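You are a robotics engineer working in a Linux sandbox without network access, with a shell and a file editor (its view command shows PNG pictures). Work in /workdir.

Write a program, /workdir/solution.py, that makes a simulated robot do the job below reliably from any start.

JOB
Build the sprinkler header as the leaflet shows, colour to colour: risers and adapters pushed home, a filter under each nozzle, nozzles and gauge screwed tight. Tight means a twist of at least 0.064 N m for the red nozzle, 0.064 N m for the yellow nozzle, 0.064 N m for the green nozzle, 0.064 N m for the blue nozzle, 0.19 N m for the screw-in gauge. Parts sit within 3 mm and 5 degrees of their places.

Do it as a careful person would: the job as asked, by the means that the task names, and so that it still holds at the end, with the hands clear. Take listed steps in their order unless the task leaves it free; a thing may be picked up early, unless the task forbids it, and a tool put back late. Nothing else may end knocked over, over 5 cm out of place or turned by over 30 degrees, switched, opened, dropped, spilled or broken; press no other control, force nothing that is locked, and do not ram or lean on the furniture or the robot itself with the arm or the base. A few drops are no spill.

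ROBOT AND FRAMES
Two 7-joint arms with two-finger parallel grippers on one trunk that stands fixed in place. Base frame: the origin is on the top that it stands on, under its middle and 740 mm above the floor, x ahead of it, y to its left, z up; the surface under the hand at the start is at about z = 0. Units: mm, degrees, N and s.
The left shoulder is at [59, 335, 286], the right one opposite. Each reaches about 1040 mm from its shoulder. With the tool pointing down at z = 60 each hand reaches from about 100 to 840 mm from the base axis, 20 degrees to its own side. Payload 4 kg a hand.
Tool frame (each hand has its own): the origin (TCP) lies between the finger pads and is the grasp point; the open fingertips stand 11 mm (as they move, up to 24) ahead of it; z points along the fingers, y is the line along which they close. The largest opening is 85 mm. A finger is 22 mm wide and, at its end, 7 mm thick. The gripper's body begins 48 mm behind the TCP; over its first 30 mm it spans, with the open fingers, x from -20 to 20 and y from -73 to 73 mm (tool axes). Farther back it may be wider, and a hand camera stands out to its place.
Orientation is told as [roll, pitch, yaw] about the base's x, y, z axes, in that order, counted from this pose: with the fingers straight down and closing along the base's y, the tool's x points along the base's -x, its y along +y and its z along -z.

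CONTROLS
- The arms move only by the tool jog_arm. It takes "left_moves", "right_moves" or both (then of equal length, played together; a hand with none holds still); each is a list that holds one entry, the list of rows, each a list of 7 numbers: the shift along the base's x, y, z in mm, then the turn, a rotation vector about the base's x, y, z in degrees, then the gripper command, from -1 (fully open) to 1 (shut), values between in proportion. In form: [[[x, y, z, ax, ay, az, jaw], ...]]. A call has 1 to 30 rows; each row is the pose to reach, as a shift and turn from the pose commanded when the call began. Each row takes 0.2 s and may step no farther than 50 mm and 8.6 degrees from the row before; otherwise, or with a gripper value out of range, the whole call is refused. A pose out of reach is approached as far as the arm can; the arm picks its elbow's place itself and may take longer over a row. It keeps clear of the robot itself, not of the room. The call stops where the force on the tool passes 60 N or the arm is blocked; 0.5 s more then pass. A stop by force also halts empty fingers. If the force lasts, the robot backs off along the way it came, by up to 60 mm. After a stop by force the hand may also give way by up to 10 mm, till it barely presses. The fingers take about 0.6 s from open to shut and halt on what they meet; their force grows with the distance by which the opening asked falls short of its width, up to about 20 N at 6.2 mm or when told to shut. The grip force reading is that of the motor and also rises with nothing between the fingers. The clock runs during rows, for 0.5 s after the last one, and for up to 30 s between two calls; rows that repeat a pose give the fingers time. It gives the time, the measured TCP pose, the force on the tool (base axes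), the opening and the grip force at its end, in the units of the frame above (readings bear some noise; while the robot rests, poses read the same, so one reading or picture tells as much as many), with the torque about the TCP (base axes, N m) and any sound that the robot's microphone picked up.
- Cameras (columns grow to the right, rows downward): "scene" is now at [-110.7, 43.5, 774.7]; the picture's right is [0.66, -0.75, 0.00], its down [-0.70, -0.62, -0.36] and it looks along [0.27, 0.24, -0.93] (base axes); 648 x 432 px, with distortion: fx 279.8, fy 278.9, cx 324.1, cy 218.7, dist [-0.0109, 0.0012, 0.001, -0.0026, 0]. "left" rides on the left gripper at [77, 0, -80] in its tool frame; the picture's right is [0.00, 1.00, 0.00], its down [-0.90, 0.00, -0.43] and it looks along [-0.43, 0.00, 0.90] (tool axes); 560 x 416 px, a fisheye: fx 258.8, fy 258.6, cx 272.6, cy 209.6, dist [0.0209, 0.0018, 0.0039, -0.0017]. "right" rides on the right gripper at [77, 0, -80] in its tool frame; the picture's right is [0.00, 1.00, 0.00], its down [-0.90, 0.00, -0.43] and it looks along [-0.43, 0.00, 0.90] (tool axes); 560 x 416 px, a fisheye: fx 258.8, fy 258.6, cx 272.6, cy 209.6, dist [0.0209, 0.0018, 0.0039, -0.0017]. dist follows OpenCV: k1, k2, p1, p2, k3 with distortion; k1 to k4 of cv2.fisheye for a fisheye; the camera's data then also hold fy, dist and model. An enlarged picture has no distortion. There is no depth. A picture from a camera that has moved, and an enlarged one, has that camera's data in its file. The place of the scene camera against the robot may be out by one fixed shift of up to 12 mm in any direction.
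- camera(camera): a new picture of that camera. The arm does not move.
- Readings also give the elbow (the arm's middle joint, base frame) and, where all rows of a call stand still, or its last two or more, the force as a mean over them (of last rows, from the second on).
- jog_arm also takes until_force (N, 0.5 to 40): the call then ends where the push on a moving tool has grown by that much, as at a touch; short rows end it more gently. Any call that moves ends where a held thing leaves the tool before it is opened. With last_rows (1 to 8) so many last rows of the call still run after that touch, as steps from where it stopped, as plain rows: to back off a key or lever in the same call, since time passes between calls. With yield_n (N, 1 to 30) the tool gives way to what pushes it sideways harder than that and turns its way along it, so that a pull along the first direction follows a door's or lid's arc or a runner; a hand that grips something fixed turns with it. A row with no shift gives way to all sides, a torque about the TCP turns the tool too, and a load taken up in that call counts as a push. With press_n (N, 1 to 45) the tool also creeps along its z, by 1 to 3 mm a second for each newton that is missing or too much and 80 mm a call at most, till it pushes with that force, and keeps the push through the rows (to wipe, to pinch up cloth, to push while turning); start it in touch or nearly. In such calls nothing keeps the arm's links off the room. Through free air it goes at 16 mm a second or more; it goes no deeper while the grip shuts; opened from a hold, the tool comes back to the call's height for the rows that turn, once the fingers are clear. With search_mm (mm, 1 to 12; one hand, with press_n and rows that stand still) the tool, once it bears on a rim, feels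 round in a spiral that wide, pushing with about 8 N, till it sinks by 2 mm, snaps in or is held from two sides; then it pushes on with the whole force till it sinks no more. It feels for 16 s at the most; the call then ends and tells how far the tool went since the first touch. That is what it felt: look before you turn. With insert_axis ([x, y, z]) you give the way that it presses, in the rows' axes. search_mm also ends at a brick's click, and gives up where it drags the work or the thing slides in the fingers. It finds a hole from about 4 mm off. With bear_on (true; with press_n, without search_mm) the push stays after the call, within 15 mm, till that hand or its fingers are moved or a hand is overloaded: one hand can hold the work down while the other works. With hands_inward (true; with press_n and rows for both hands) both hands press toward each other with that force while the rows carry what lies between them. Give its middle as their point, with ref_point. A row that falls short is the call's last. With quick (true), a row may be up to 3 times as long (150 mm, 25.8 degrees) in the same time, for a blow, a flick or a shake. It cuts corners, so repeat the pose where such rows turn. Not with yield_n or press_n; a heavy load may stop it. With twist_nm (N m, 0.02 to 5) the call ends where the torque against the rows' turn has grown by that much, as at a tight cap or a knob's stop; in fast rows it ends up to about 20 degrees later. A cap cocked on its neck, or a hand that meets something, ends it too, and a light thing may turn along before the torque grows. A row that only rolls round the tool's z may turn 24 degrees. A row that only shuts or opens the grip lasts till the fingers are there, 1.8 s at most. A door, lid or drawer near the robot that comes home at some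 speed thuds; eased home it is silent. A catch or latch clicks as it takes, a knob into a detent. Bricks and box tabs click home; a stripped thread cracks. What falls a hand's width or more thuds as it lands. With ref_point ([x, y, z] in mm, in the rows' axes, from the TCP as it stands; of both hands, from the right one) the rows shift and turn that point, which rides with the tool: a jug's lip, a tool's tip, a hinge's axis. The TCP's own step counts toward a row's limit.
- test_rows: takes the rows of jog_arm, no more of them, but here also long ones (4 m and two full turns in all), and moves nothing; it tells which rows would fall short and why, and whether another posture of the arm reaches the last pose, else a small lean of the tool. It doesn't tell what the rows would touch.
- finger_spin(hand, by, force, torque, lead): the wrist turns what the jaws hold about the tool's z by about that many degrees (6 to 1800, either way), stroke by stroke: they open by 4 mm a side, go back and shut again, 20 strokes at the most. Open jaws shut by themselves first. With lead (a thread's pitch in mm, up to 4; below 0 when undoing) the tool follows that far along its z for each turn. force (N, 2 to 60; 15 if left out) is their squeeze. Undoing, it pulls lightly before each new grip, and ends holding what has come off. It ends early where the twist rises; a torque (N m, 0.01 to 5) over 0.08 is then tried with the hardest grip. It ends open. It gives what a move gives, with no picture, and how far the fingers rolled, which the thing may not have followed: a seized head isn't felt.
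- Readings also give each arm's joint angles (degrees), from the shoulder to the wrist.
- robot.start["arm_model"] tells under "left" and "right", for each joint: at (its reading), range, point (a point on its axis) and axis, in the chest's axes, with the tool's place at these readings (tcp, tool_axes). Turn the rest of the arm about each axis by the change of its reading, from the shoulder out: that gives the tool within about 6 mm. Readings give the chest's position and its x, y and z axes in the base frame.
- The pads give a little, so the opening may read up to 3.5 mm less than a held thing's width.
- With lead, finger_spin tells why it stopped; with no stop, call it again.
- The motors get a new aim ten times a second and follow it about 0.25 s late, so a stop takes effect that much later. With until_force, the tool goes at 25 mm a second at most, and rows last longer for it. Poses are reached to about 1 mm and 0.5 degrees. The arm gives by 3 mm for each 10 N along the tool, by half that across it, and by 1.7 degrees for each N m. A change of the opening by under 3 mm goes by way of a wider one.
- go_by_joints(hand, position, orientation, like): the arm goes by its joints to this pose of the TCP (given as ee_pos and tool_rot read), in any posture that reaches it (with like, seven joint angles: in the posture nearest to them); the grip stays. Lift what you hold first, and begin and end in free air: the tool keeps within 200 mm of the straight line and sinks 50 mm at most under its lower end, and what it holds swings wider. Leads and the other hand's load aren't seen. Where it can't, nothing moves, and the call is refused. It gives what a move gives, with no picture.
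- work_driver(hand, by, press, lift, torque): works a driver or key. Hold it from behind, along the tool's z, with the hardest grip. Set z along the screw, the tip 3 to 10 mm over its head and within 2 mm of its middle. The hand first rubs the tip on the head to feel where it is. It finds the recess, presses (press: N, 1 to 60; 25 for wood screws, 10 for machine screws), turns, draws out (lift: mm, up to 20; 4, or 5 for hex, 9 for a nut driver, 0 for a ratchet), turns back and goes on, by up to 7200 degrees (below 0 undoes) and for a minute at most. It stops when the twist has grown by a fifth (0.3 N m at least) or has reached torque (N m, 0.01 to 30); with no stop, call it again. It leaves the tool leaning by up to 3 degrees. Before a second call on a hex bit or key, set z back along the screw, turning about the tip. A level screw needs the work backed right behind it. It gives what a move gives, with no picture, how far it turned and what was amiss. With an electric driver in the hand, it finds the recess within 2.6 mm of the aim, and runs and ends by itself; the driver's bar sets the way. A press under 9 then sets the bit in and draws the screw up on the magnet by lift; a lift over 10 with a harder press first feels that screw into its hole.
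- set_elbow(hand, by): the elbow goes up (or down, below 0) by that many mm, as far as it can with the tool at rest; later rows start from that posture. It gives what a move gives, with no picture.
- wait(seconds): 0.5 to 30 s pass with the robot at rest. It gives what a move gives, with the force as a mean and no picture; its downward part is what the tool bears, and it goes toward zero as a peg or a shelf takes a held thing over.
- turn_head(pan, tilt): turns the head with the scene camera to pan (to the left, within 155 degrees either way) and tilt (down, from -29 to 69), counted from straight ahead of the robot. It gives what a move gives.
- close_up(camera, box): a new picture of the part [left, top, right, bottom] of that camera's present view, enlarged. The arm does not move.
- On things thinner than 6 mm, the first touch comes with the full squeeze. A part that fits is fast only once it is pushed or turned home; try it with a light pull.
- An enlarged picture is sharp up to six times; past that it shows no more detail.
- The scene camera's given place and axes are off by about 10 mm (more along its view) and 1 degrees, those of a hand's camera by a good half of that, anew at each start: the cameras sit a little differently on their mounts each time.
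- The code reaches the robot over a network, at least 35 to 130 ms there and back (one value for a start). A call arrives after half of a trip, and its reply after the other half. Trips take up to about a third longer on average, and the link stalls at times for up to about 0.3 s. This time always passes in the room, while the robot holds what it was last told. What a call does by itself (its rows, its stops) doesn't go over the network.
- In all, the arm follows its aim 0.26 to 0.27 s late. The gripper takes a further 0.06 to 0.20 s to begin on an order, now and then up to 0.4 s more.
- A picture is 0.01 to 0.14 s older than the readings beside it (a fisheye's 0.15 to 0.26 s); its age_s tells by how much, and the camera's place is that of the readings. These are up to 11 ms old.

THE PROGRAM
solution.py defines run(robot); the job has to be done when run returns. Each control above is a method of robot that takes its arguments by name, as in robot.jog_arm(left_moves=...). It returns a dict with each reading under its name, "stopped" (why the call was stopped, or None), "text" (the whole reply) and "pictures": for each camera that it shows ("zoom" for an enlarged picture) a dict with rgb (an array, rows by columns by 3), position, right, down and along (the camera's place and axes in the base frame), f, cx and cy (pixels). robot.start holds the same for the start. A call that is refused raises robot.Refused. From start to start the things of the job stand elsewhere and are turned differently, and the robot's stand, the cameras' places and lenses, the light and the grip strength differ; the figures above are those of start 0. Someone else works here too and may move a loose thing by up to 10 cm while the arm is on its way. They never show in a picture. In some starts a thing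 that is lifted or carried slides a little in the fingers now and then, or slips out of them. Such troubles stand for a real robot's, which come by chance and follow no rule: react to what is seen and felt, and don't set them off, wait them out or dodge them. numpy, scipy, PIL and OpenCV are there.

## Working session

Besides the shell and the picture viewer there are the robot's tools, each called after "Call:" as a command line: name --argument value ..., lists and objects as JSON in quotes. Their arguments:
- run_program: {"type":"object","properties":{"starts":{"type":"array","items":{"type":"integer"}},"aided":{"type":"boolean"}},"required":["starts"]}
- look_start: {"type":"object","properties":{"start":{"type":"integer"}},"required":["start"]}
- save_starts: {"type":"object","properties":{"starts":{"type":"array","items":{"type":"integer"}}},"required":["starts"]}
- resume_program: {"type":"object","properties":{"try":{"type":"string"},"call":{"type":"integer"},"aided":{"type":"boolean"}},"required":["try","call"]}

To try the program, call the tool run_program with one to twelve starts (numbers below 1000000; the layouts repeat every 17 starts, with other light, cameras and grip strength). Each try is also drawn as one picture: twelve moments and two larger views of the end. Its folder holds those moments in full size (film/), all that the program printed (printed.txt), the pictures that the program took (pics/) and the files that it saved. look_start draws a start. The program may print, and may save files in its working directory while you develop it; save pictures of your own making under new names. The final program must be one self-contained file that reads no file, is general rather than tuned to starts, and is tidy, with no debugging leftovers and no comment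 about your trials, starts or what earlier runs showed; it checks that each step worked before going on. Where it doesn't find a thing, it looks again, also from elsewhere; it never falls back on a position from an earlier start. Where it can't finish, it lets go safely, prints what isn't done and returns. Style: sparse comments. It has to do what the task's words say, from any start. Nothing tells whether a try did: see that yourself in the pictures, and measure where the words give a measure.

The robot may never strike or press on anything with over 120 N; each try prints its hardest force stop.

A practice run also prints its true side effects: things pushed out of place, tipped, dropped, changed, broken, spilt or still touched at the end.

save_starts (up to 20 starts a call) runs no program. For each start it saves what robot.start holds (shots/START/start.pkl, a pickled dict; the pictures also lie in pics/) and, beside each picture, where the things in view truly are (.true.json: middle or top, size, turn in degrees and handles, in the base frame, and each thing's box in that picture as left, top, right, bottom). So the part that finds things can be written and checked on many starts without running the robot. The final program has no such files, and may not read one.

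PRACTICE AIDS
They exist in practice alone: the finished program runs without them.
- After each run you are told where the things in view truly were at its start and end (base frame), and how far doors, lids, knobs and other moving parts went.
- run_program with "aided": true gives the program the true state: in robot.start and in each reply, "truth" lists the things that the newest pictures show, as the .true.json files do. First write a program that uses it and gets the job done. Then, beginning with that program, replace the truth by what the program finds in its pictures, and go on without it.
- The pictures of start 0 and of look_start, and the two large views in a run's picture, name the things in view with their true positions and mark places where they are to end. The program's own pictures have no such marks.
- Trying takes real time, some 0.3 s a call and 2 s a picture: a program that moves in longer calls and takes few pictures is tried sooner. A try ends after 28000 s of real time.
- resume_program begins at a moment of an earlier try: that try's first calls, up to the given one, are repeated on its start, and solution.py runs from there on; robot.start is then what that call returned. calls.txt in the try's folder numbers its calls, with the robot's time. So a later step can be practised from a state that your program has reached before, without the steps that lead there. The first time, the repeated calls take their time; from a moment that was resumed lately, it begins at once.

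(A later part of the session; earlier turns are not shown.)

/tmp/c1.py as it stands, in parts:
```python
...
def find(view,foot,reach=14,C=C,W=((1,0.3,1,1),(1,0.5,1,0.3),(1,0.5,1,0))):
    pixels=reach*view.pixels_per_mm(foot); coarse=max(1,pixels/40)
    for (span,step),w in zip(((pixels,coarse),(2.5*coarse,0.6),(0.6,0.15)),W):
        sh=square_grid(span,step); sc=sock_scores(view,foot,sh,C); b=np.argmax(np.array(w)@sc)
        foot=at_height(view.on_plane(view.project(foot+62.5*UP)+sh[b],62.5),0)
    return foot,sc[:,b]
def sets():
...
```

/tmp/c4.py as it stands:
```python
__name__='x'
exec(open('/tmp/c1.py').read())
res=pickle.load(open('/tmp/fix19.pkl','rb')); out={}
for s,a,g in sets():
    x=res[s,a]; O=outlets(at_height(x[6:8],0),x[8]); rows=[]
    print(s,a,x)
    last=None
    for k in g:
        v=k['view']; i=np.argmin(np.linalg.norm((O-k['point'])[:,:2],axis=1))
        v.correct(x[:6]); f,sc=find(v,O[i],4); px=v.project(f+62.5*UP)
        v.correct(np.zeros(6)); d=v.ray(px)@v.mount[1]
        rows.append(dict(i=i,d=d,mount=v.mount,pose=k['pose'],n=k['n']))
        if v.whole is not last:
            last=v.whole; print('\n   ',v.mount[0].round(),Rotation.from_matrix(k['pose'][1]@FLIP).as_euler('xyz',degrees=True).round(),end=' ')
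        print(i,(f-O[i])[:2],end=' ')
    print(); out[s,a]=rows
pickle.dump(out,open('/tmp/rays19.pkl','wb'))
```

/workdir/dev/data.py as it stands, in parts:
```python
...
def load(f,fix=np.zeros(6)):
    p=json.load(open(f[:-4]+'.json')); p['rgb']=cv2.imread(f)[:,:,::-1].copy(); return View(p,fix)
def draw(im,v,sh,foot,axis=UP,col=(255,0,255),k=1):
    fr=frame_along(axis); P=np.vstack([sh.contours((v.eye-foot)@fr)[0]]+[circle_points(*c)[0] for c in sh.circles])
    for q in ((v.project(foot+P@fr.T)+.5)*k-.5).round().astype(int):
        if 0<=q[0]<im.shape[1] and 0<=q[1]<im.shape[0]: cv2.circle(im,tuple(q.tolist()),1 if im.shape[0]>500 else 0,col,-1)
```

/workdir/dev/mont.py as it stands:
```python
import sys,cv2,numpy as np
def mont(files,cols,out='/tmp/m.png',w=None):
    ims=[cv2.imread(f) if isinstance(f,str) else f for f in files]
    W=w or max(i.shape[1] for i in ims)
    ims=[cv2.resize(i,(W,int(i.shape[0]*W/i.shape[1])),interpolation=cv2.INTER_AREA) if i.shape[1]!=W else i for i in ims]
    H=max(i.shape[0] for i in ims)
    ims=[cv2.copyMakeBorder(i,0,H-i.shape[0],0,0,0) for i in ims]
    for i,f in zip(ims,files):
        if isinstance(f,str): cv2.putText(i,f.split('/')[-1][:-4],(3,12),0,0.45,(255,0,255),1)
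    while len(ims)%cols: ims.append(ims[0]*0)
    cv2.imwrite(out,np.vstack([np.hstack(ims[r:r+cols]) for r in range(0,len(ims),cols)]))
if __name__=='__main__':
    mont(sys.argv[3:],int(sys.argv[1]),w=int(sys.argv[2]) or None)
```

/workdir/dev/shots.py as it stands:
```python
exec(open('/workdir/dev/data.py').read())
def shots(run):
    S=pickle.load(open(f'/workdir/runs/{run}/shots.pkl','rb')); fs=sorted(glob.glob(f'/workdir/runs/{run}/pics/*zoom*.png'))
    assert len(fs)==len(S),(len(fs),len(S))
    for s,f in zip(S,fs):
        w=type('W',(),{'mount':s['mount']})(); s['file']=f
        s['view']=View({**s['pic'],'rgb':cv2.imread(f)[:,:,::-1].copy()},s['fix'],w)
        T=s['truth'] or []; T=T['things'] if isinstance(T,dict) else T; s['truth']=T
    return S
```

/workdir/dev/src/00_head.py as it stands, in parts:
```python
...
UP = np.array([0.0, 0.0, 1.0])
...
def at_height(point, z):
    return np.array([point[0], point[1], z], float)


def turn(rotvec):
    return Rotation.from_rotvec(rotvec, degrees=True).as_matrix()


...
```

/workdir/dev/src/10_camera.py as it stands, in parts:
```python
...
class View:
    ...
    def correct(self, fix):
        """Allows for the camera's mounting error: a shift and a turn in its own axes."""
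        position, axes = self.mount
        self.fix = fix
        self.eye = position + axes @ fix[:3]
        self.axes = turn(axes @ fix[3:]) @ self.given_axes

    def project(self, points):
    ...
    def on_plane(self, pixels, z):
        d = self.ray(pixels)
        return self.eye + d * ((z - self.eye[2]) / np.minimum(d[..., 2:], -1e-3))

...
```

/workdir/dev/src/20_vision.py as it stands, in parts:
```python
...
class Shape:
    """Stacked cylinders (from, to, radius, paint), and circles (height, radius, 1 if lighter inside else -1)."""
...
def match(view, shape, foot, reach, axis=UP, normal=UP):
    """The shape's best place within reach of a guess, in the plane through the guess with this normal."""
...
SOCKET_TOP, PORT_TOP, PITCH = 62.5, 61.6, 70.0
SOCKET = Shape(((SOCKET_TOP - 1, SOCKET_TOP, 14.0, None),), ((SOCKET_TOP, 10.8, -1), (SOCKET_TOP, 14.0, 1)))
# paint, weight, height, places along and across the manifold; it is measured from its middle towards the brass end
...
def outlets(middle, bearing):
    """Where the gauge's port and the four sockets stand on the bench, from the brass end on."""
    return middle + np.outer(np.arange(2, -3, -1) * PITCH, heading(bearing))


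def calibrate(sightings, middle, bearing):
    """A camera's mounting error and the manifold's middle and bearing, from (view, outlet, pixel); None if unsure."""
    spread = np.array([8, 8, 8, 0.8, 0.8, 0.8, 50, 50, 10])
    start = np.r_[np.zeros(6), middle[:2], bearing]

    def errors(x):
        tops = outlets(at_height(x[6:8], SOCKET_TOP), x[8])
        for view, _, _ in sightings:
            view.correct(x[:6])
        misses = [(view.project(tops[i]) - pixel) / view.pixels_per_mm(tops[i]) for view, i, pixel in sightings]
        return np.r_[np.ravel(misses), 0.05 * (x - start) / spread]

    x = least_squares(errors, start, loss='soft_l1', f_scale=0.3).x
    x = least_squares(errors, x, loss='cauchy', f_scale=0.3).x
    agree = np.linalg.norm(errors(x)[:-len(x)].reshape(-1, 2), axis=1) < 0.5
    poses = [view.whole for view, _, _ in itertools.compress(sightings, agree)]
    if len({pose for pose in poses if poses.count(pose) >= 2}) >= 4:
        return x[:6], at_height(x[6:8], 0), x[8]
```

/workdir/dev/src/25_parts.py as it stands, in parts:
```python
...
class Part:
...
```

```bash
cd /workdir && cat > /tmp/c5.py <<'E'
exec(open('/workdir/dev/data.py').read())
R=pickle.load(open('/tmp/rays19.pkl','rb'))
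TR={1:(250,80),2:(250,80),14:(250,-220),16:(250,380)}
def run(free,fixb=False,show=False):
  print(free)
  for (s,a),rows in R.items():
    d0=np.array([r['d'] for r in rows]); P=np.array([r['mount'][0] for r in rows]); A=np.array([r['mount'][1] for r in rows]); I=[r['i'] for r in rows]
    names=['x','y','z','rx','ry','rz','mx','my','b','f','k','dz','cx','cy','fy']
    sp=np.array([8,8,8,.8,.8,.8,50,50,10 if not fixb else 1e-3]+[{'f':2,'k':2,'dz':3,'cx':1,'cy':1,'fy':2}[n] if n in free else 1e-6 for n in names[9:]])
    x0=np.r_[np.zeros(6),TR[s],90,np.zeros(6)]
    def err(u):
        x=x0+u*sp
        t=np.arccos(d0[:,2]); m=d0[:,:2]/np.sin(t)[:,None]*t[:,None]
        m=(m+np.radians(x[12:14]))*(1+x[9]/100+x[10]/100*t*t)[:,None]*[1,1+x[14]/100]; t=np.linalg.norm(m,axis=1)
        d=np.c_[m/t[:,None]*np.sin(t)[:,None],np.cos(t)]
        w=np.einsum('nij,nj->ni',A,d@turn(x[3:6]).T); eye=P+A@x[:3]
        hit=eye+w*((62.5+x[11]-eye[:,2])/w[:,2])[:,None]
        return np.r_[(hit-outlets(at_height(x[6:8],0),x[8])[I])[:,:2].ravel(),0.05*u]
    r=least_squares(err,np.zeros(15)); x=x0+r.x*sp; e=r.fun[:-15]
    print('  ',s,a[0],x[:9],x[9:][[n in free for n in names[9:]]],'rms %.3f'%e.std())
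for f in ([],['f'],['dz'],['f','k'],['f','dz'],['f','cx','cy'],['f','k','dz','cx','cy','fy']): run(f)
E
OMP_NUM_THREADS=1 timeout 550 python3 /tmp/c5.py
```

```text
[]
   1 l [ -2.25   3.16   3.72   0.32   0.21  -0.25 249.7   80.36  90.19] [] rms 0.251
   1 r [  3.37  -2.22  -1.    -0.54   0.31  -0.66 249.32  80.38  90.39] [] rms 0.147
   2 l [  1.08   2.49  11.99   0.05   0.3   -0.31 249.68  80.1   90.06] [] rms 0.296
   2 r [ -1.24  -2.98   8.34   0.25  -0.23   0.01 249.79  80.18  89.98] [] rms 0.129
   14 r [  -3.75   -1.71    1.45    0.35    0.33   -0.24  249.37 -219.59   90.41] [] rms 0.141
   14 l [   8.42   -2.31   -4.91   -0.65   -2.63    1.35  250.94 -219.51   87.59] [] rms 0.207
   16 l [  0.87  -1.41   2.01   0.24  -0.37   0.13 250.01 380.11  89.77] [] rms 0.052
   16 r [ -6.92   7.11   6.16   0.61   0.59  -0.69 249.77 380.55  90.59] [] rms 0.188
['f']
   1 l [ -2.29   3.14   4.     0.31   0.21  -0.26 249.69  80.37  90.2 ] [0.11] rms 0.251
   1 r [  3.39  -2.18  -1.25  -0.53   0.3   -0.66 249.32  80.38  90.38] [-0.09] rms 0.147
   2 l [  1.04   2.41  12.79   0.03   0.31  -0.32 249.68  80.11  90.07] [0.31] rms 0.295
   2 r [ -1.21  -2.8    7.09   0.28  -0.24   0.02 249.79  80.18  89.97] [-0.5] rms 0.124
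   14 r [  -3.79   -1.67    1.15    0.36    0.34   -0.25  249.37 -219.59   90.42] [-0.12] rms 0.140
   14 l [  14.36   -3.57   -7.8    -0.96   -4.02    2.4   251.67 -219.49   86.03] [-1.15] rms 0.188
   16 l [  0.89  -1.35   1.62   0.25  -0.37   0.14 250.02 380.11  89.77] [-0.15] rms 0.051
   16 r [ -6.75   7.38   4.6    0.67   0.54  -0.65 249.8  380.54  90.53] [-0.59] rms 0.182
['dz']
   1 l [ -2.62   3.18   4.25   0.37   0.3   -0.34 249.62  80.4   90.31] [-0.55] rms 0.249
   1 r [  3.35  -3.3    1.27  -0.54   0.31  -0.66 249.31  80.39  90.39] [-2.51] rms 0.147
   2 l [  1.22   2.36  12.76   0.09   0.26  -0.25 249.75  80.08  90.  ] [-0.79] rms 0.291
   2 r [ -1.25  -3.67   9.8    0.25  -0.23   0.01 249.78  80.19  89.98] [-1.61] rms 0.129
   14 r [  -3.75   -1.24    0.46    0.35    0.33   -0.24  249.37 -219.59   90.41] [1.1] rms 0.141
   14 l [   8.33   -4.39   -0.56   -0.65   -2.61    1.33  250.92 -219.5    87.62] [-4.83] rms 0.206
   16 l [  0.87  -1.24   1.66   0.24  -0.37   0.13 250.01 380.11  89.77] [0.39] rms 0.052
   16 r [ -3.32   7.6    0.65   0.29  -0.28   0.14 250.49 379.56  89.57] [5.71] rms 0.152
['f', 'k']
   1 l [ -2.33   3.39   4.69   0.38   0.23  -0.3  249.66  80.36  90.26] [ 0.62 -1.07] rms 0.240
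   1 r [  3.42  -2.03  -0.92  -0.49   0.3   -0.65 249.35  80.36  90.38] [ 0.2  -0.78] rms 0.135
   2 l [  0.77   2.8   14.     0.13   0.39  -0.42 249.62  80.15  90.21] [ 1.12 -1.33] rms 0.277
   2 r [ -1.21  -2.78   7.22   0.29  -0.24   0.02 249.79  80.18  89.97] [-0.4  -0.21] rms 0.123
   14 r [  -3.81   -1.57    1.71    0.39    0.34   -0.25  249.38 -219.58   90.42] [ 0.27 -0.81] rms 0.130
   14 l [   1.69    0.36   -5.39   -0.06   -0.99    0.09  250.05 -219.53   89.48] [ 0.19 -1.58] rms 0.186
   16 l [  0.89  -1.32   1.81   0.26  -0.37   0.14 250.02 380.11  89.76] [-0.01 -0.28] rms 0.048
   16 r [ -6.73   7.36   4.35   0.66   0.54  -0.65 249.8  380.54  90.53] [-0.75  0.3 ] rms 0.181
['f', 'dz']
   1 l [ -2.65   3.16   4.52   0.37   0.31  -0.34 249.61  80.41  90.32] [ 0.11 -0.54] rms 0.249
   1 r [  3.38  -3.3    1.08  -0.53   0.3   -0.66 249.31  80.38  90.38] [-0.1  -2.59] rms 0.146
   2 l [  1.19   2.3   13.4    0.07   0.26  -0.26 249.75  80.09  90.01] [ 0.26 -0.77] rms 0.291
   2 r [ -1.21  -3.55   8.66   0.28  -0.24   0.01 249.78  80.19  89.97] [-0.5  -1.74] rms 0.123
   14 r [  -3.79   -1.21    0.19    0.36    0.34   -0.25  249.37 -219.59   90.42] [-0.11  1.07] rms 0.140
   14 l [  14.31   -6.03   -2.71   -0.97   -4.      2.38  251.65 -219.49   86.05] [-1.16 -5.68] rms 0.186
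   16 l [  0.89  -1.21   1.31   0.25  -0.37   0.14 250.02 380.11  89.77] [-0.15  0.34] rms 0.051
   16 r [ -3.26   7.8   -0.49   0.35  -0.29   0.15 250.5  379.57  89.55] [-0.49  5.56] rms 0.147
['f', 'cx', 'cy']
   1 l [ -2.62   3.5    3.44  -0.58   0.26  -0.35 249.62  80.41  90.3 ] [-0.08  0.04 -0.97] rms 0.244
   1 r [  3.54  -2.18  -1.29  -0.67   0.57  -0.61 249.34  80.36  90.36] [-0.11 -0.3  -0.14] rms 0.144
   2 l [  1.     2.81  12.02  -0.75   0.39  -0.33 249.7   80.12  90.09] [ 0.04 -0.08 -0.86] rms 0.286
   2 r [ -1.07  -2.9    7.35   0.65  -0.03   0.06 249.79  80.16  89.94] [-0.42 -0.24  0.38] rms 0.120
   14 r [  -3.79   -1.67    1.16    0.44    0.3    -0.25  249.36 -219.59   90.42] [-0.11  0.03  0.08] rms 0.140
   14 l [  14.36   -3.56   -7.82   -1.25   -4.01    2.38  251.67 -219.49   86.03] [-1.15 -0.02 -0.29] rms 0.187
   16 l [  0.91  -1.36   1.64   0.42  -0.18   0.16 250.01 380.1   89.76] [-0.14 -0.19  0.18] rms 0.049
   16 r [ -7.3    7.36   4.88   2.     0.34  -0.8  249.66 380.53  90.67] [-0.49  0.33  1.35] rms 0.172
['f', 'k', 'dz', 'cx', 'cy', 'fy']
   1 l [ -3.16   3.93   3.91   0.57  -0.19  -0.67 249.42  80.53  90.52] [-0.41 -1.12 -0.87  0.65  0.03  0.63] rms 0.206
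   1 r [  3.63  -2.67   0.52  -1.18   0.66  -0.6  249.38  80.34  90.34] [ 0.1  -0.94 -1.64 -0.4  -0.7   0.17] rms 0.126
   2 l [  0.51   3.42  13.43   0.61  -0.01  -0.58 249.6   80.22  90.28] [ 0.06 -1.36 -1.2   0.47  0.26  0.64] rms 0.230
   2 r [ -1.07  -3.54   8.74   0.72  -0.04   0.06 249.78  80.17  89.94] [-0.45 -0.16 -1.6  -0.23  0.45  0.08] rms 0.118
   14 r [  -3.81   -1.05    0.62    0.14    0.29   -0.25  249.38 -219.58   90.42] [ 0.34 -0.81  1.21  0.06 -0.25 -0.07] rms 0.129
   14 l [   1.07   -1.32   -1.48   -0.4    -0.99    0.07  249.95 -219.53   89.65] [ 0.79 -1.63 -4.31  0.13 -0.39 -0.65] rms 0.184
   16 l [  0.91  -1.17   1.47   0.08  -0.19   0.16 250.02 380.1   89.76] [ 0.08 -0.27  0.4  -0.18 -0.17 -0.11] rms 0.044
   16 r [ -4.22   7.62  -0.6   -0.4    0.42   0.06 250.32 379.56  89.79] [-0.25  0.97  5.32 -0.48 -0.73 -0.67] rms 0.105
```

```bash
cd /workdir && cat > /tmp/c6.py <<'E'
__name__='x'
exec(open('/tmp/c1.py').read())
for s,a,g in sets():
    print(s,a); last=None
    for k in g:
        v=k['view']
        if v.whole is not last:
            last=v.whole; p,A=k['pose']; print('\n  ',p.round(), 'axes',Rotation.from_matrix(A.T@v.mount[1]).as_euler('xyz',degrees=True),end=' ')
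        print((np.array(k['pic']['position'])-p-A@[77,0,-80]).round(1),end='')
    print()
E
OMP_NUM_THREADS=1 timeout 550 python3 /tmp/c6.py
```

```text
1 left

   [234.   3. 181.] axes [-25.49   0.03  90.13] [ 0.9  1.1 -0.7][ 0.9  1.1 -0.6][ 1.   1.1 -0.6]
   [225.  48. 257.] axes [-25.58   0.07  90.08] [ 0.7  0.2 -1.4][ 0.7  0.2 -1.5][ 0.7  0.2 -1.5][ 0.7  0.2 -1.5]
   [239.  19. 256.] axes [-25.45  -0.02  90.14] [ 0.7  0.5 -0.4][ 0.7  0.5 -0.4][ 0.7  0.5 -0.4][ 0.7  0.5 -0.4]
   [230.  63. 181.] axes [-25.46  -0.03  90.15] [ 0.8  0.2 -0.8][ 0.8  0.1 -0.7][ 0.8  0.1 -0.7][ 0.8  0.1 -0.7]
   [198.  22. 186.] axes [-25.55  -0.05  90.05] [ 1.   0.6 -1. ][ 1.   0.8 -1. ][ 1.   0.8 -0.9][ 1.   0.8 -0.9]
1 right

   [230.   3. 180.] axes [-25.6   -0.03  90.14] [ 0.4 -0.7 -0.1][ 0.4 -0.7 -0.1][ 0.4 -0.7 -0.1]
   [239.  48. 256.] axes [-25.6    0.05  90.11] [ 0.8 -0.8 -0.5][ 0.8 -0.8 -0.6][ 0.8 -0.8 -0.6][ 0.8 -0.8 -0.5]
   [239.  19. 256.] axes [-25.45  -0.08  90.12] [ 0.7 -1.1 -0.6][ 0.7 -1.1 -0.6][ 0.7 -1.1 -0.6][ 0.7 -1.1 -0.6]
   [230.  63. 180.] axes [-25.43  -0.09  90.1 ] [ 0.8 -1.2  0. ][ 0.8 -1.3  0.2][ 0.9 -1.2  0.2][ 0.9 -1.2  0.2]
2 left

   [238.  16. 181.] axes [-25.47   0.02  89.97] [-0.5 -0.1 -0.5][-0.5  0.1 -0.4][-0.5  0.1 -0.3][-0.4  0.1 -0.3]
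   [229.  61. 257.] axes [-25.53   0.16  89.99] [-0.6 -1.  -1.6][-0.6 -1.2 -1.7][-0.7 -1.1 -1.6][-0.7 -1.1 -1.7]
   [244.  29. 256.] axes [-25.52  -0.09  90.02] [-0.9 -0.4 -0.8][-0.9 -0.4 -0.8][-0.9 -0.4 -0.8][-0.9 -0.4 -0.8]
   [234.  74. 181.] axes [-25.47  -0.06  89.97] [-0.8 -0.9 -0.8][-0.7 -1.  -0.7][-0.7 -1.  -0.7]
   [202.  32. 185.] axes [-25.57  -0.08  89.94] [-0.6 -0.3 -1.1][-0.6 -0.2 -1.1][-0.5 -0.1 -1.1][-0.6 -0.2 -1. ]
   [250.  21. 247.] axes [-25.48  -0.07  90.06] [-1.3 -1.1 -0.9][-1.4 -1.1 -0.9][-1.4 -1.2 -0.8][-1.4 -1.2 -0.8]
   [201.  92. 185.] axes [-25.58  -0.    90.01] [-0.5 -0.8 -0.8][-0.4 -0.8 -0.8][-0.4 -0.8 -0.9][-0.4 -0.8 -0.9]
2 right

   [234.  16. 180.] axes [-25.54   0.01  89.98] [-0.6  0.5 -0.3][-0.7  0.6 -0.2][-0.7  0.6 -0.1]
   [244.  61. 256.] axes [-25.57   0.02  89.97] [-0.5  1.1 -0.4][-0.5  1.  -0.4][-0.5  0.9 -0.4][-0.5  0.9 -0.4]
   [242.  30. 256.] axes [-25.46  -0.03  89.97] [-0.6  0.9 -0.5][-0.6  0.9 -0.5][-0.6  0.9 -0.5][-0.6  0.9 -0.5]
   [233.  74. 180.] axes [-25.48  -0.08  90.04] [-0.3  0.9  0.2][-0.3  0.8  0.3][-0.3  0.7  0.5]
   [233.  44. 190.] axes [-25.51  -0.05  89.98] [-0.9  0.6 -0.1][-0.9  0.6 -0.1][-0.9  0.7 -0.2][-0.9  0.7 -0.2]
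14 right

   [ 250. -275.  180.] axes [-25.55   0.01  90.  ] [-1.3 -0.  -0.3][-1.2 -0.  -0.2][-1.2 -0.  -0.2]
   [ 259. -230.  256.] axes [-25.62   0.05  90.04] [-1.1 -0.7 -0.3][-1.1 -0.7 -0.4][-1.1 -0.7 -0.5][-1.1 -0.7 -0.5]
   [ 259. -264.  256.] axes [-25.43  -0.08  90.02] [-1.3 -0.3 -0.7][-1.3 -0.3 -0.7][-1.3 -0.3 -0.7][-1.3 -0.3 -0.7]
   [ 249. -219.  181.] axes [-25.32  -0.06  89.99] [-0.8 -0.8 -0.4][-0.8 -0.8 -0.4][-0.8 -0.8 -0.4]
14 left

   [ 254. -277.  181.] axes [-25.54   0.04  90.1 ] [-0.4 -0.8 -0.7][-0.3 -0.8 -0.8][-0.3 -0.8 -0.9]
   [ 245. -232.  257.] axes [-25.63   0.17  90.03] [ 0.4 -1.3 -1.3][ 0.3 -1.5 -1.5][ 0.3 -1.5 -1.6][ 0.2 -1.8 -1.8]
   [ 260. -262.  257.] axes [-25.47  -0.07  90.03] [ 0.1 -0.9 -1.4][ 0.1 -0.9 -1.4][ 0.1 -0.9 -1.4][ 0.1 -0.9 -1.3]
   [ 251. -217.  182.] axes [-25.4   -0.16  90.05] [ 0.6 -0.9 -0.9][ 0.6 -1.1 -0.9][ 0.6 -1.1 -1. ]
16 left

   [249. 313. 181.] axes [-25.57  -0.05  89.98] [-0.9 -0.4 -1.2][-0.9 -0.3 -1.1][-0.9 -0.3 -1.1]
   [259. 357. 257.] axes [-25.5    0.01  90.02] [-1.2 -0.4 -1.2][-1.2 -0.4 -1.3][-1.2 -0.4 -1.4][-1.2 -0.4 -1.4]
   [259. 325. 256.] axes [-25.43   0.02  90.03] [-0.7 -0.6 -1. ][-0.6 -0.6 -0.9][-0.6 -0.6 -0.9][-0.6 -0.6 -1. ]
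   [249. 370. 181.] axes [-25.48   0.01  90.01] [-0.7 -0.9 -1.1][-0.7 -0.9 -0.9][-0.6 -0.9 -0.9]
16 right

   [252. 312. 180.] axes [-25.54   0.01  90.03] [-0.2  1.3 -0.5][-0.2  1.3 -0.5][-0.2  1.3 -0.5]
   [273. 326. 249.] axes [-25.44   0.06  90.07] [-0.5  0.4  0.4][-0.7  0.4  0.4][-0.7  0.4  0.4][-0.7  0.4  0.4]
   [240. 279. 255.] axes [-25.48  -0.06  90.07] [-0.1  0.9 -0.3][-0.1  0.9 -0.3][-0.1  0.9 -0.3][-0.1  0.9 -0.3]
   [238. 342. 175.] axes [-25.46  -0.    89.98] [-0.3  1.1 -0.2][-0.4  1.2 -0.1][-0.4  1.2 -0.1][-0.3  1.2 -0. ]
```

```bash
cd /workdir && sed -i 's/rows.append(dict(i=i,d=d,/rows.append(dict(pp=np.array(k["pic"]["position"]),i=i,d=d,/' /tmp/c4.py && OMP_NUM_THREADS=1 timeout 550 python3 /tmp/c4.py >/dev/null; sed -e "s/P=np.array(\[r\['mount'\]\[0\] for r in rows\])/P=np.array([r['pp'] for r in rows])/" -e "s/^for f in (.*/for f in ([],['f'],['dz']): run(f)/" /tmp/c5.py > /tmp/c7.py; OMP_NUM_THREADS=1 python3 /tmp/c7.py
```

```text
[]
   1 l [ -2.67   2.49   4.54   0.11   0.4   -0.44 250.29  80.93  90.43] [] rms 0.160
   1 r [  3.21  -3.06  -0.47  -0.72   0.17  -0.36 250.37  79.27  90.06] [] rms 0.065
   2 l [  1.33   0.7   11.84  -0.19   0.07  -0.03 249.22  79.38  89.7 ] [] rms 0.181
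   2 r [ -1.47  -3.87   8.38   0.16  -0.04   0.02 249.18  80.94  90.02] [] rms 0.070
   14 r [  -3.33   -4.49    1.02    0.01    0.16    0.08  248.47 -219.97   90.05] [] rms 0.120
   14 l [   2.2    -1.27   -4.44   -0.55   -1.38    0.87  250.68 -220.58   88.52] [] rms 0.104
   16 l [ -0.36  -2.97   1.52   0.14  -0.12  -0.15 248.99 379.6   90.15] [] rms 0.066
   16 r [ -3.47   6.63   6.22   0.56   0.15  -0.64 249.49 381.58  90.42] [] rms 0.122
['f']
   1 l [ -2.69   2.47   4.75   0.1    0.41  -0.45 250.28  80.93  90.44] [0.08] rms 0.160
   1 r [  3.17  -3.12  -0.09  -0.73   0.18  -0.36 250.36  79.27  90.06] [0.14] rms 0.064
   2 l [  1.36   0.74  11.42  -0.18   0.07  -0.02 249.22  79.38  89.7 ] [-0.16] rms 0.181
   2 r [ -1.48  -3.9    8.59   0.15  -0.04   0.02 249.18  80.94  90.03] [0.08] rms 0.070
   14 r [  -3.36   -4.45    0.7     0.01    0.17    0.08  248.47 -219.97   90.06] [-0.12] rms 0.119
   14 l [   4.85   -1.91   -5.76   -0.69   -2.02    1.34  251.01 -220.56   87.82] [-0.5] rms 0.096
   16 l [ -0.33  -2.89   0.97   0.15  -0.12  -0.15 248.99 379.6   90.14] [-0.21] rms 0.064
   16 r [ -3.18   7.06   3.77   0.64   0.07  -0.58 249.54 381.56  90.32] [-0.92] rms 0.097
['dz']
   1 l [ -1.54   2.43   2.9   -0.06   0.1   -0.18 250.53  80.81  90.07] [1.69] rms 0.126
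   1 r [  3.21  -3.17  -0.25  -0.72   0.17  -0.36 250.37  79.27  90.06] [-0.24] rms 0.065
   2 l [  0.99   1.    10.11  -0.27   0.17  -0.15 249.06  79.42  89.84] [1.79] rms 0.141
   2 r [ -1.47  -1.98   4.41   0.16  -0.04   0.02 249.19  80.93  90.02] [4.39] rms 0.068
   14 r [  -3.33   -4.51    1.06    0.01    0.16    0.08  248.47 -219.97   90.05] [-0.04] rms 0.120
   14 l [   2.16   -2.11   -2.69   -0.55   -1.37    0.86  250.67 -220.58   88.54] [-1.94] rms 0.103
   16 l [ -0.36  -3.15   1.9    0.14  -0.12  -0.15 248.99 379.6   90.15] [-0.42] rms 0.066
   16 r [ -3.83   6.58   6.78   0.59   0.23  -0.73 249.42 381.68  90.52] [-0.58] rms 0.121
```

```bash
cd /workdir
cat > /tmp/h1.py <<'E'
exec(open('/workdir/dev/shots.py').read())
S=shots('018_start2'); ims=[]
for s in S:
    if s['caller']=='measure_hold':
        print(s['n'],s['part'],s['hold'][0],s['file'][-12:])
        ims.append(s['file'])
mont(ims[1::2][:18],6,w=320)
E
OMP_NUM_THREADS=1 python3 /tmp/h1.py
```

```text
46 ('nozzle', 'yellow') [ 0.  0. 31.] 058_zoom.png
51 ('nozzle', 'yellow') [ 0.52 -0.98 31.2 ] 064_zoom.png
64 ('gauge', None) [ 0.  0. 47.] 080_zoom.png
68 ('gauge', None) [-0.04 -1.1  46.4 ] 084_zoom.png
84 ('riser', 'red') [ 6.  0. 61.] 105_zoom.png
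89 ('riser', 'red') [ 6.6  -1.72 60.76] 110_zoom.png
104 ('riser', 'yellow') [ 4.41  0.   79.6 ] 126_zoom.png
109 ('riser', 'yellow') [ 5.65 -0.4  78.3 ] 132_zoom.png
125 ('riser', 'green') [28.67  0.   95.28] 149_zoom.png
130 ('riser', 'green') [29.7  -0.36 95.82] 155_zoom.png
144 ('riser', 'blue') [  0.   0. 115.] 169_zoom.png
148 ('riser', 'blue') [  0.06  -0.49 115.  ] 174_zoom.png
165 ('adapter', 'red') [ 0.  0. 43.] 192_zoom.png
169 ('adapter', 'red') [ 0.48 -1.16 43.21] 196_zoom.png
185 ('adapter', 'yellow') [ 0.  0. 43.] 213_zoom.png
189 ('adapter', 'yellow') [ 2.28 -1.02 42.2 ] 217_zoom.png
210 ('adapter', 'green') [-6.  0. 43.] 239_zoom.png
215 ('adapter', 'green') [-4.68 -1.09 43.7 ] 245_zoom.png
230 ('adapter', 'blue') [10.21  0.   44.54] 260_zoom.png
235 ('adapter', 'blue') [12.63 -0.98 43.3 ] 266_zoom.png
251 ('filter', None) [ 0.  0. 46.] 283_zoom.png
256 ('filter', None) [ 1.2  -0.44 46.8 ] 288_zoom.png
269 ('filter', None) [ 0.  0. 46.] 302_zoom.png
274 ('filter', None) [ 1.3  -1.52 46.4 ] 307_zoom.png
287 ('filter', None) [ 0.  0. 46.] 320_zoom.png
292 ('filter', None) [ 0.98 -0.4  45.9 ] 326_zoom.png
305 ('filter', None) [ 0.  0. 46.] 339_zoom.png
309 ('filter', None) [ 1.29 -0.32 45.7 ] 343_zoom.png
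322 ('nozzle', 'red') [ 1.06  0.   31.71] 357_zoom.png
327 ('nozzle', 'red') [ 1.68 -0.21 32.06] 362_zoom.png
348 ('nozzle', 'yellow') [ 0.  0. 31.] 384_zoom.png
352 ('nozzle', 'yellow') [ 0.74 -0.87 30.7 ] 388_zoom.png
368 ('nozzle', 'green') [ 0.  0. 31.] 407_zoom.png
372 ('nozzle', 'green') [ 0.05 -0.52 30.6 ] 411_zoom.png
388 ('nozzle', 'blue') [ 0.  0. 31.] 429_zoom.png
392 ('nozzle', 'blue') [ 0.32 -1.02 31.1 ] 433_zoom.png
```

View /tmp/m.png

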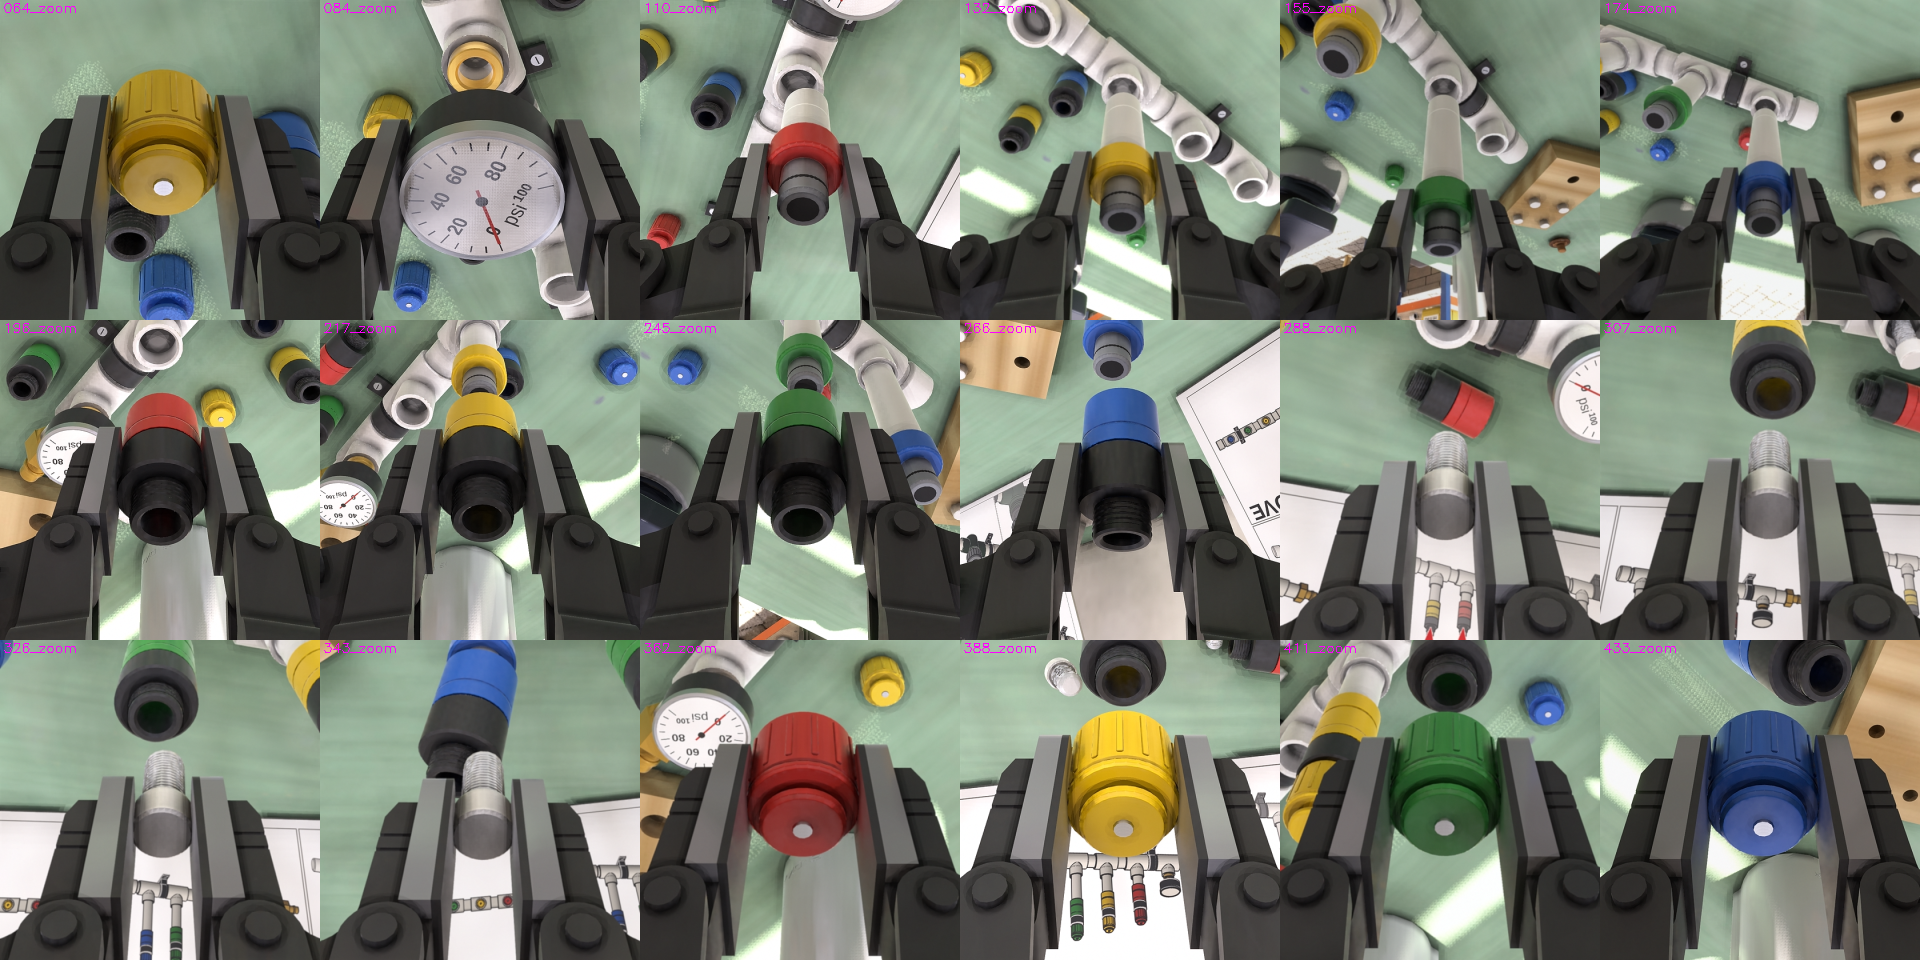

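```bash
cd /workdir && python3 - <<'E'
import re
p='dev/src/20_vision.py'; s=open(p).read()
s=s.replace("""SOCKET = Shape(((SOCKET_TOP - 1, SOCKET_TOP, 14.0, None),), ((SOCKET_TOP, 10.8, -1), (SOCKET_TOP, 14.0, 1)))""",
"""SOCKET = Shape(((SOCKET_TOP - 0.3, SOCKET_TOP, 14.0, None),),
               ((SOCKET_TOP, 14.0, 1), (SOCKET_TOP, 12.0, -1), (SOCKET_TOP - 1.3, 10.7, -1)))""")
i=s.index('def calibrate(')
s=s[:i]+'''def calibrate(close_ups, middle, bearing):
    """A camera's mounting error and the manifold's middle and bearing, from (view, outlet, guess); None if unsure."""
    spread = np.array([3, 3, 7, 0.4, 0.4, 0.4, 50, 50, 10])
    x = start = np.r_[np.zeros(6), middle[:2], bearing]
    views, numbers, guesses = map(list, zip(*close_ups))

    def places(x):
        for view in views:
            view.correct(x[:6])
        return outlets(at_height(x[6:8], 0), x[8])[numbers]

    def errors(x):
        misses = [view.on_plane(pixel, SOCKET_TOP) - place for view, pixel, place in zip(views, pixels, places(x))]
        return np.r_[np.array(misses)[:, :2].ravel(), 0.4 * (x - start) / spread]

    places(x)
    for reach in (14, 4, 1):
        found = [match(view, SOCKET, guess, reach) for view, guess in zip(views, guesses)]
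        pixels = [view.project(socket.foot + SOCKET_TOP * UP) for view, socket in zip(views, found)]
        x = least_squares(errors, x, loss='soft_l1', f_scale=0.5).x
        guesses = places(x)
    agree = [socket.ring > 0.4 and np.linalg.norm(socket.foot - guess) < 1 for socket, guess in zip(found, guesses)]
    if sum(agree) >= max(10, 0.6 * len(agree)):
        return x[:6], at_height(x[6:8], 0), x[8]


'''
open(p,'w').write(s)
E
cat > /tmp/c8.py <<'E'
__name__='x'
exec(open('/tmp/c1.py').read())
import time
for s,a,g in sets():
    O=outlets(at_height(TR[s],0),90); t=time.time()
    cu=[(k['view'],np.argmin(np.linalg.norm((O-k['point'])[:,:2],axis=1)),at_height(k['point'],0)) for k in g]
    r=calibrate(cu,at_height(TR[s],0)+[6,-5,0],90); print(s,a,r,round(time.time()-t,1))
    O=outlets(*r[1:]); F=[(match(v,SOCKET,O[i],4),O[i],v,i) for v,i,_ in cu]
    print('   ',np.array([np.linalg.norm(f.foot-o) for f,o,v,i in F]).round(1)); print('    ring min %.2f'%min(f.ring for f,*_ in F),'vs floor model',np.array([np.linalg.norm(f.foot-find(v,o,4)[0]) for f,o,v,i in F]).max())
E
OMP_NUM_THREADS=1 timeout 550 python3 /tmp/c8.py
```

```text
1 left (array([-1.25,  2.76,  3.63,  0.22, -0.05, -0.07]), array([249.92,  80.27,   0.  ]), np.float64(89.92960575886266)) 6.0
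    [0.3 0.4 0.3 0.5 0.5 0.4 0.1 0.2 0.1 0.1 0.  0.3 0.1 0.2 0.7 0.2 0.2 0.6 0.6]
    ring min 0.48 vs floor model 0.062155349830426546
1 right (array([ 4.16, -1.96, -0.98, -0.48,  0.11, -0.48]), array([249.5,  80.3,   0. ]), np.float64(90.14290763061831)) 4.7
    [0.3 0.  0.1 0.  0.2 0.1 0.3 0.3 0.  0.2 0.3 0.2 0.1 0.1 0.6]
    ring min 0.50 vs floor model 0.07913961624585417
2 left (array([ 1.39,  2.21, 11.96, -0.02,  0.21, -0.23]), array([249.74,  80.05,   0.  ]), np.float64(89.95237988490734)) 9.0
    [0.7 0.5 0.6 0.3 0.7 0.7 0.6 0.4 0.1 0.2 0.3 0.2 0.2 0.  0.4 0.4 0.2 0.5 0.4 0.6 0.4 0.4 0.4 0.1 0.1 0.1 0.2]
    ring min 0.53 vs floor model 0.0682270295322122
2 right (array([-1.52, -3.01,  8.32,  0.24, -0.16, -0.04]), array([249.73,  80.17,   0.  ]), np.float64(90.05064707280178)) 6.5
    [0.3 0.1 0.2 0.1 0.1 0.  0.1 0.  0.1 0.1 0.3 0.2 0.1 0.4 0.2 0.2 0.2 0.2]
    ring min 0.55 vs floor model 0.08397961299147294
14 right (array([-2.58, -1.82,  1.39,  0.33,  0.04, -0.03]), array([ 249.5 , -219.58,    0.  ]), np.float64(90.10864060182716)) 4.0
    [0.1 0.2 0.3 0.2 0.2 0.3 0.1 0.1 0.  0.2 0.2 0.2 0.3 0.3]
    ring min 0.57 vs floor model 0.060799037630988276
14 left (array([-0.89,  0.65, -4.86,  0.01, -0.37, -0.26]), array([ 249.78, -219.57,    0.  ]), np.float64(90.0464823404443)) 3.9
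    [0.5 0.3 0.3 0.3 0.5 0.5 0.1 0.4 0.  0.1 0.2 0.3 0.3 0.1]
    ring min 0.52 vs floor model 0.0856079109929383
16 left (array([-0.  , -1.49,  1.97,  0.22, -0.15, -0.01]), array([249.86, 380.06,   0.  ]), np.float64(89.98156423488639)) 3.6
    [0.1 0.1 0.1 0.  0.  0.  0.2 0.  0.1 0.1 0.  0.1 0.  0.2]
    ring min 0.47 vs floor model 0.0536940956761703
16 right (array([-4.98,  6.32,  6.08,  0.46,  0.08, -0.23]), array([250.16, 380.6 ,   0.  ]), np.float64(90.01151488919005)) 4.4
    [0.6 0.4 0.4 0.5 0.2 0.4 0.5 0.3 0.1 0.2 0.1 0.2 0.2 0.2 0.1]
    ring min 0.48 vs floor model 0.08970581330064918
```

```bash
cd /workdir && cat > /tmp/h2.py <<'E'
exec(open('/workdir/dev/shots.py').read())
S=shots('018_start2'); FX={'left':np.array([1.39,2.21,11.96,-0.02,0.21,-0.23]),'right':np.array([-1.52,-3.01,8.32,0.24,-0.16,-0.04])}
side={int(l.split()[0]):l.split()[2] for l in open('/workdir/runs/018_start2/log.txt') if len(l.split())>2 and l.split()[1]=='close_up'}
for s in S: s['side']=side[s['n']]; s['view'].correct(FX[s['side']])
def held(n):
    s=[s for s in S if s['n']==n][0]; p,A=s['pose']; part=Part(*s['part']); f=p+A@s['hold'][0]
    return s,part,at_height(f,part.kind.racked)
if __name__=='__main__':
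  ims=[]
  for n in map(int,sys.argv[1:]):
    s,part,f=held(n); v=s['view']; m=match(v,part.shape,f,5); p,A=s['pose']
    print(n,s['side'],part,(m.foot-p)@A,m.edge,m.paint,m.ring)
    im=cv2.resize(v.rgb[:,:,::-1],None,fx=2,fy=2,interpolation=cv2.INTER_CUBIC); draw(im,v,part.shape,m.foot,k=2)
    c=v.project(m.foot+part.shape.length/2*UP)*2; ims.append(cv2.getRectSubPix(im,(640,760),tuple(map(float,c))))
  mont(ims,3)
E
OMP_NUM_THREADS=1 python3 /tmp/h2.py 64 104 165 251 368 144
```

```text
64 right gauge [ 0.03 -0.07 46.4 ] 0.4659006254041238 0.9329521629832447 0.5079593253396585
104 left yellow riser [ 6.65  0.24 78.22] 0.3502724277039771 0.5611604498396374 0.7017714554711101
165 right red adapter [ 0.68  0.29 43.2 ] 0.37980326871079484 0.9178218967122932 0.5333273317101371
251 left filter [ 1.72  0.16 46.8 ] 0.3279323637047118 0.816308873825169 0.28291366878819585
368 left green nozzle [ 0.61  0.19 30.6 ] 0.4935474334812994 0.8529941208062333 0.8289403032817564
144 left blue riser [  0.76   0.33 115.  ] 0.3325441358182188 0.6242360749400861 0.7423097832207288
```

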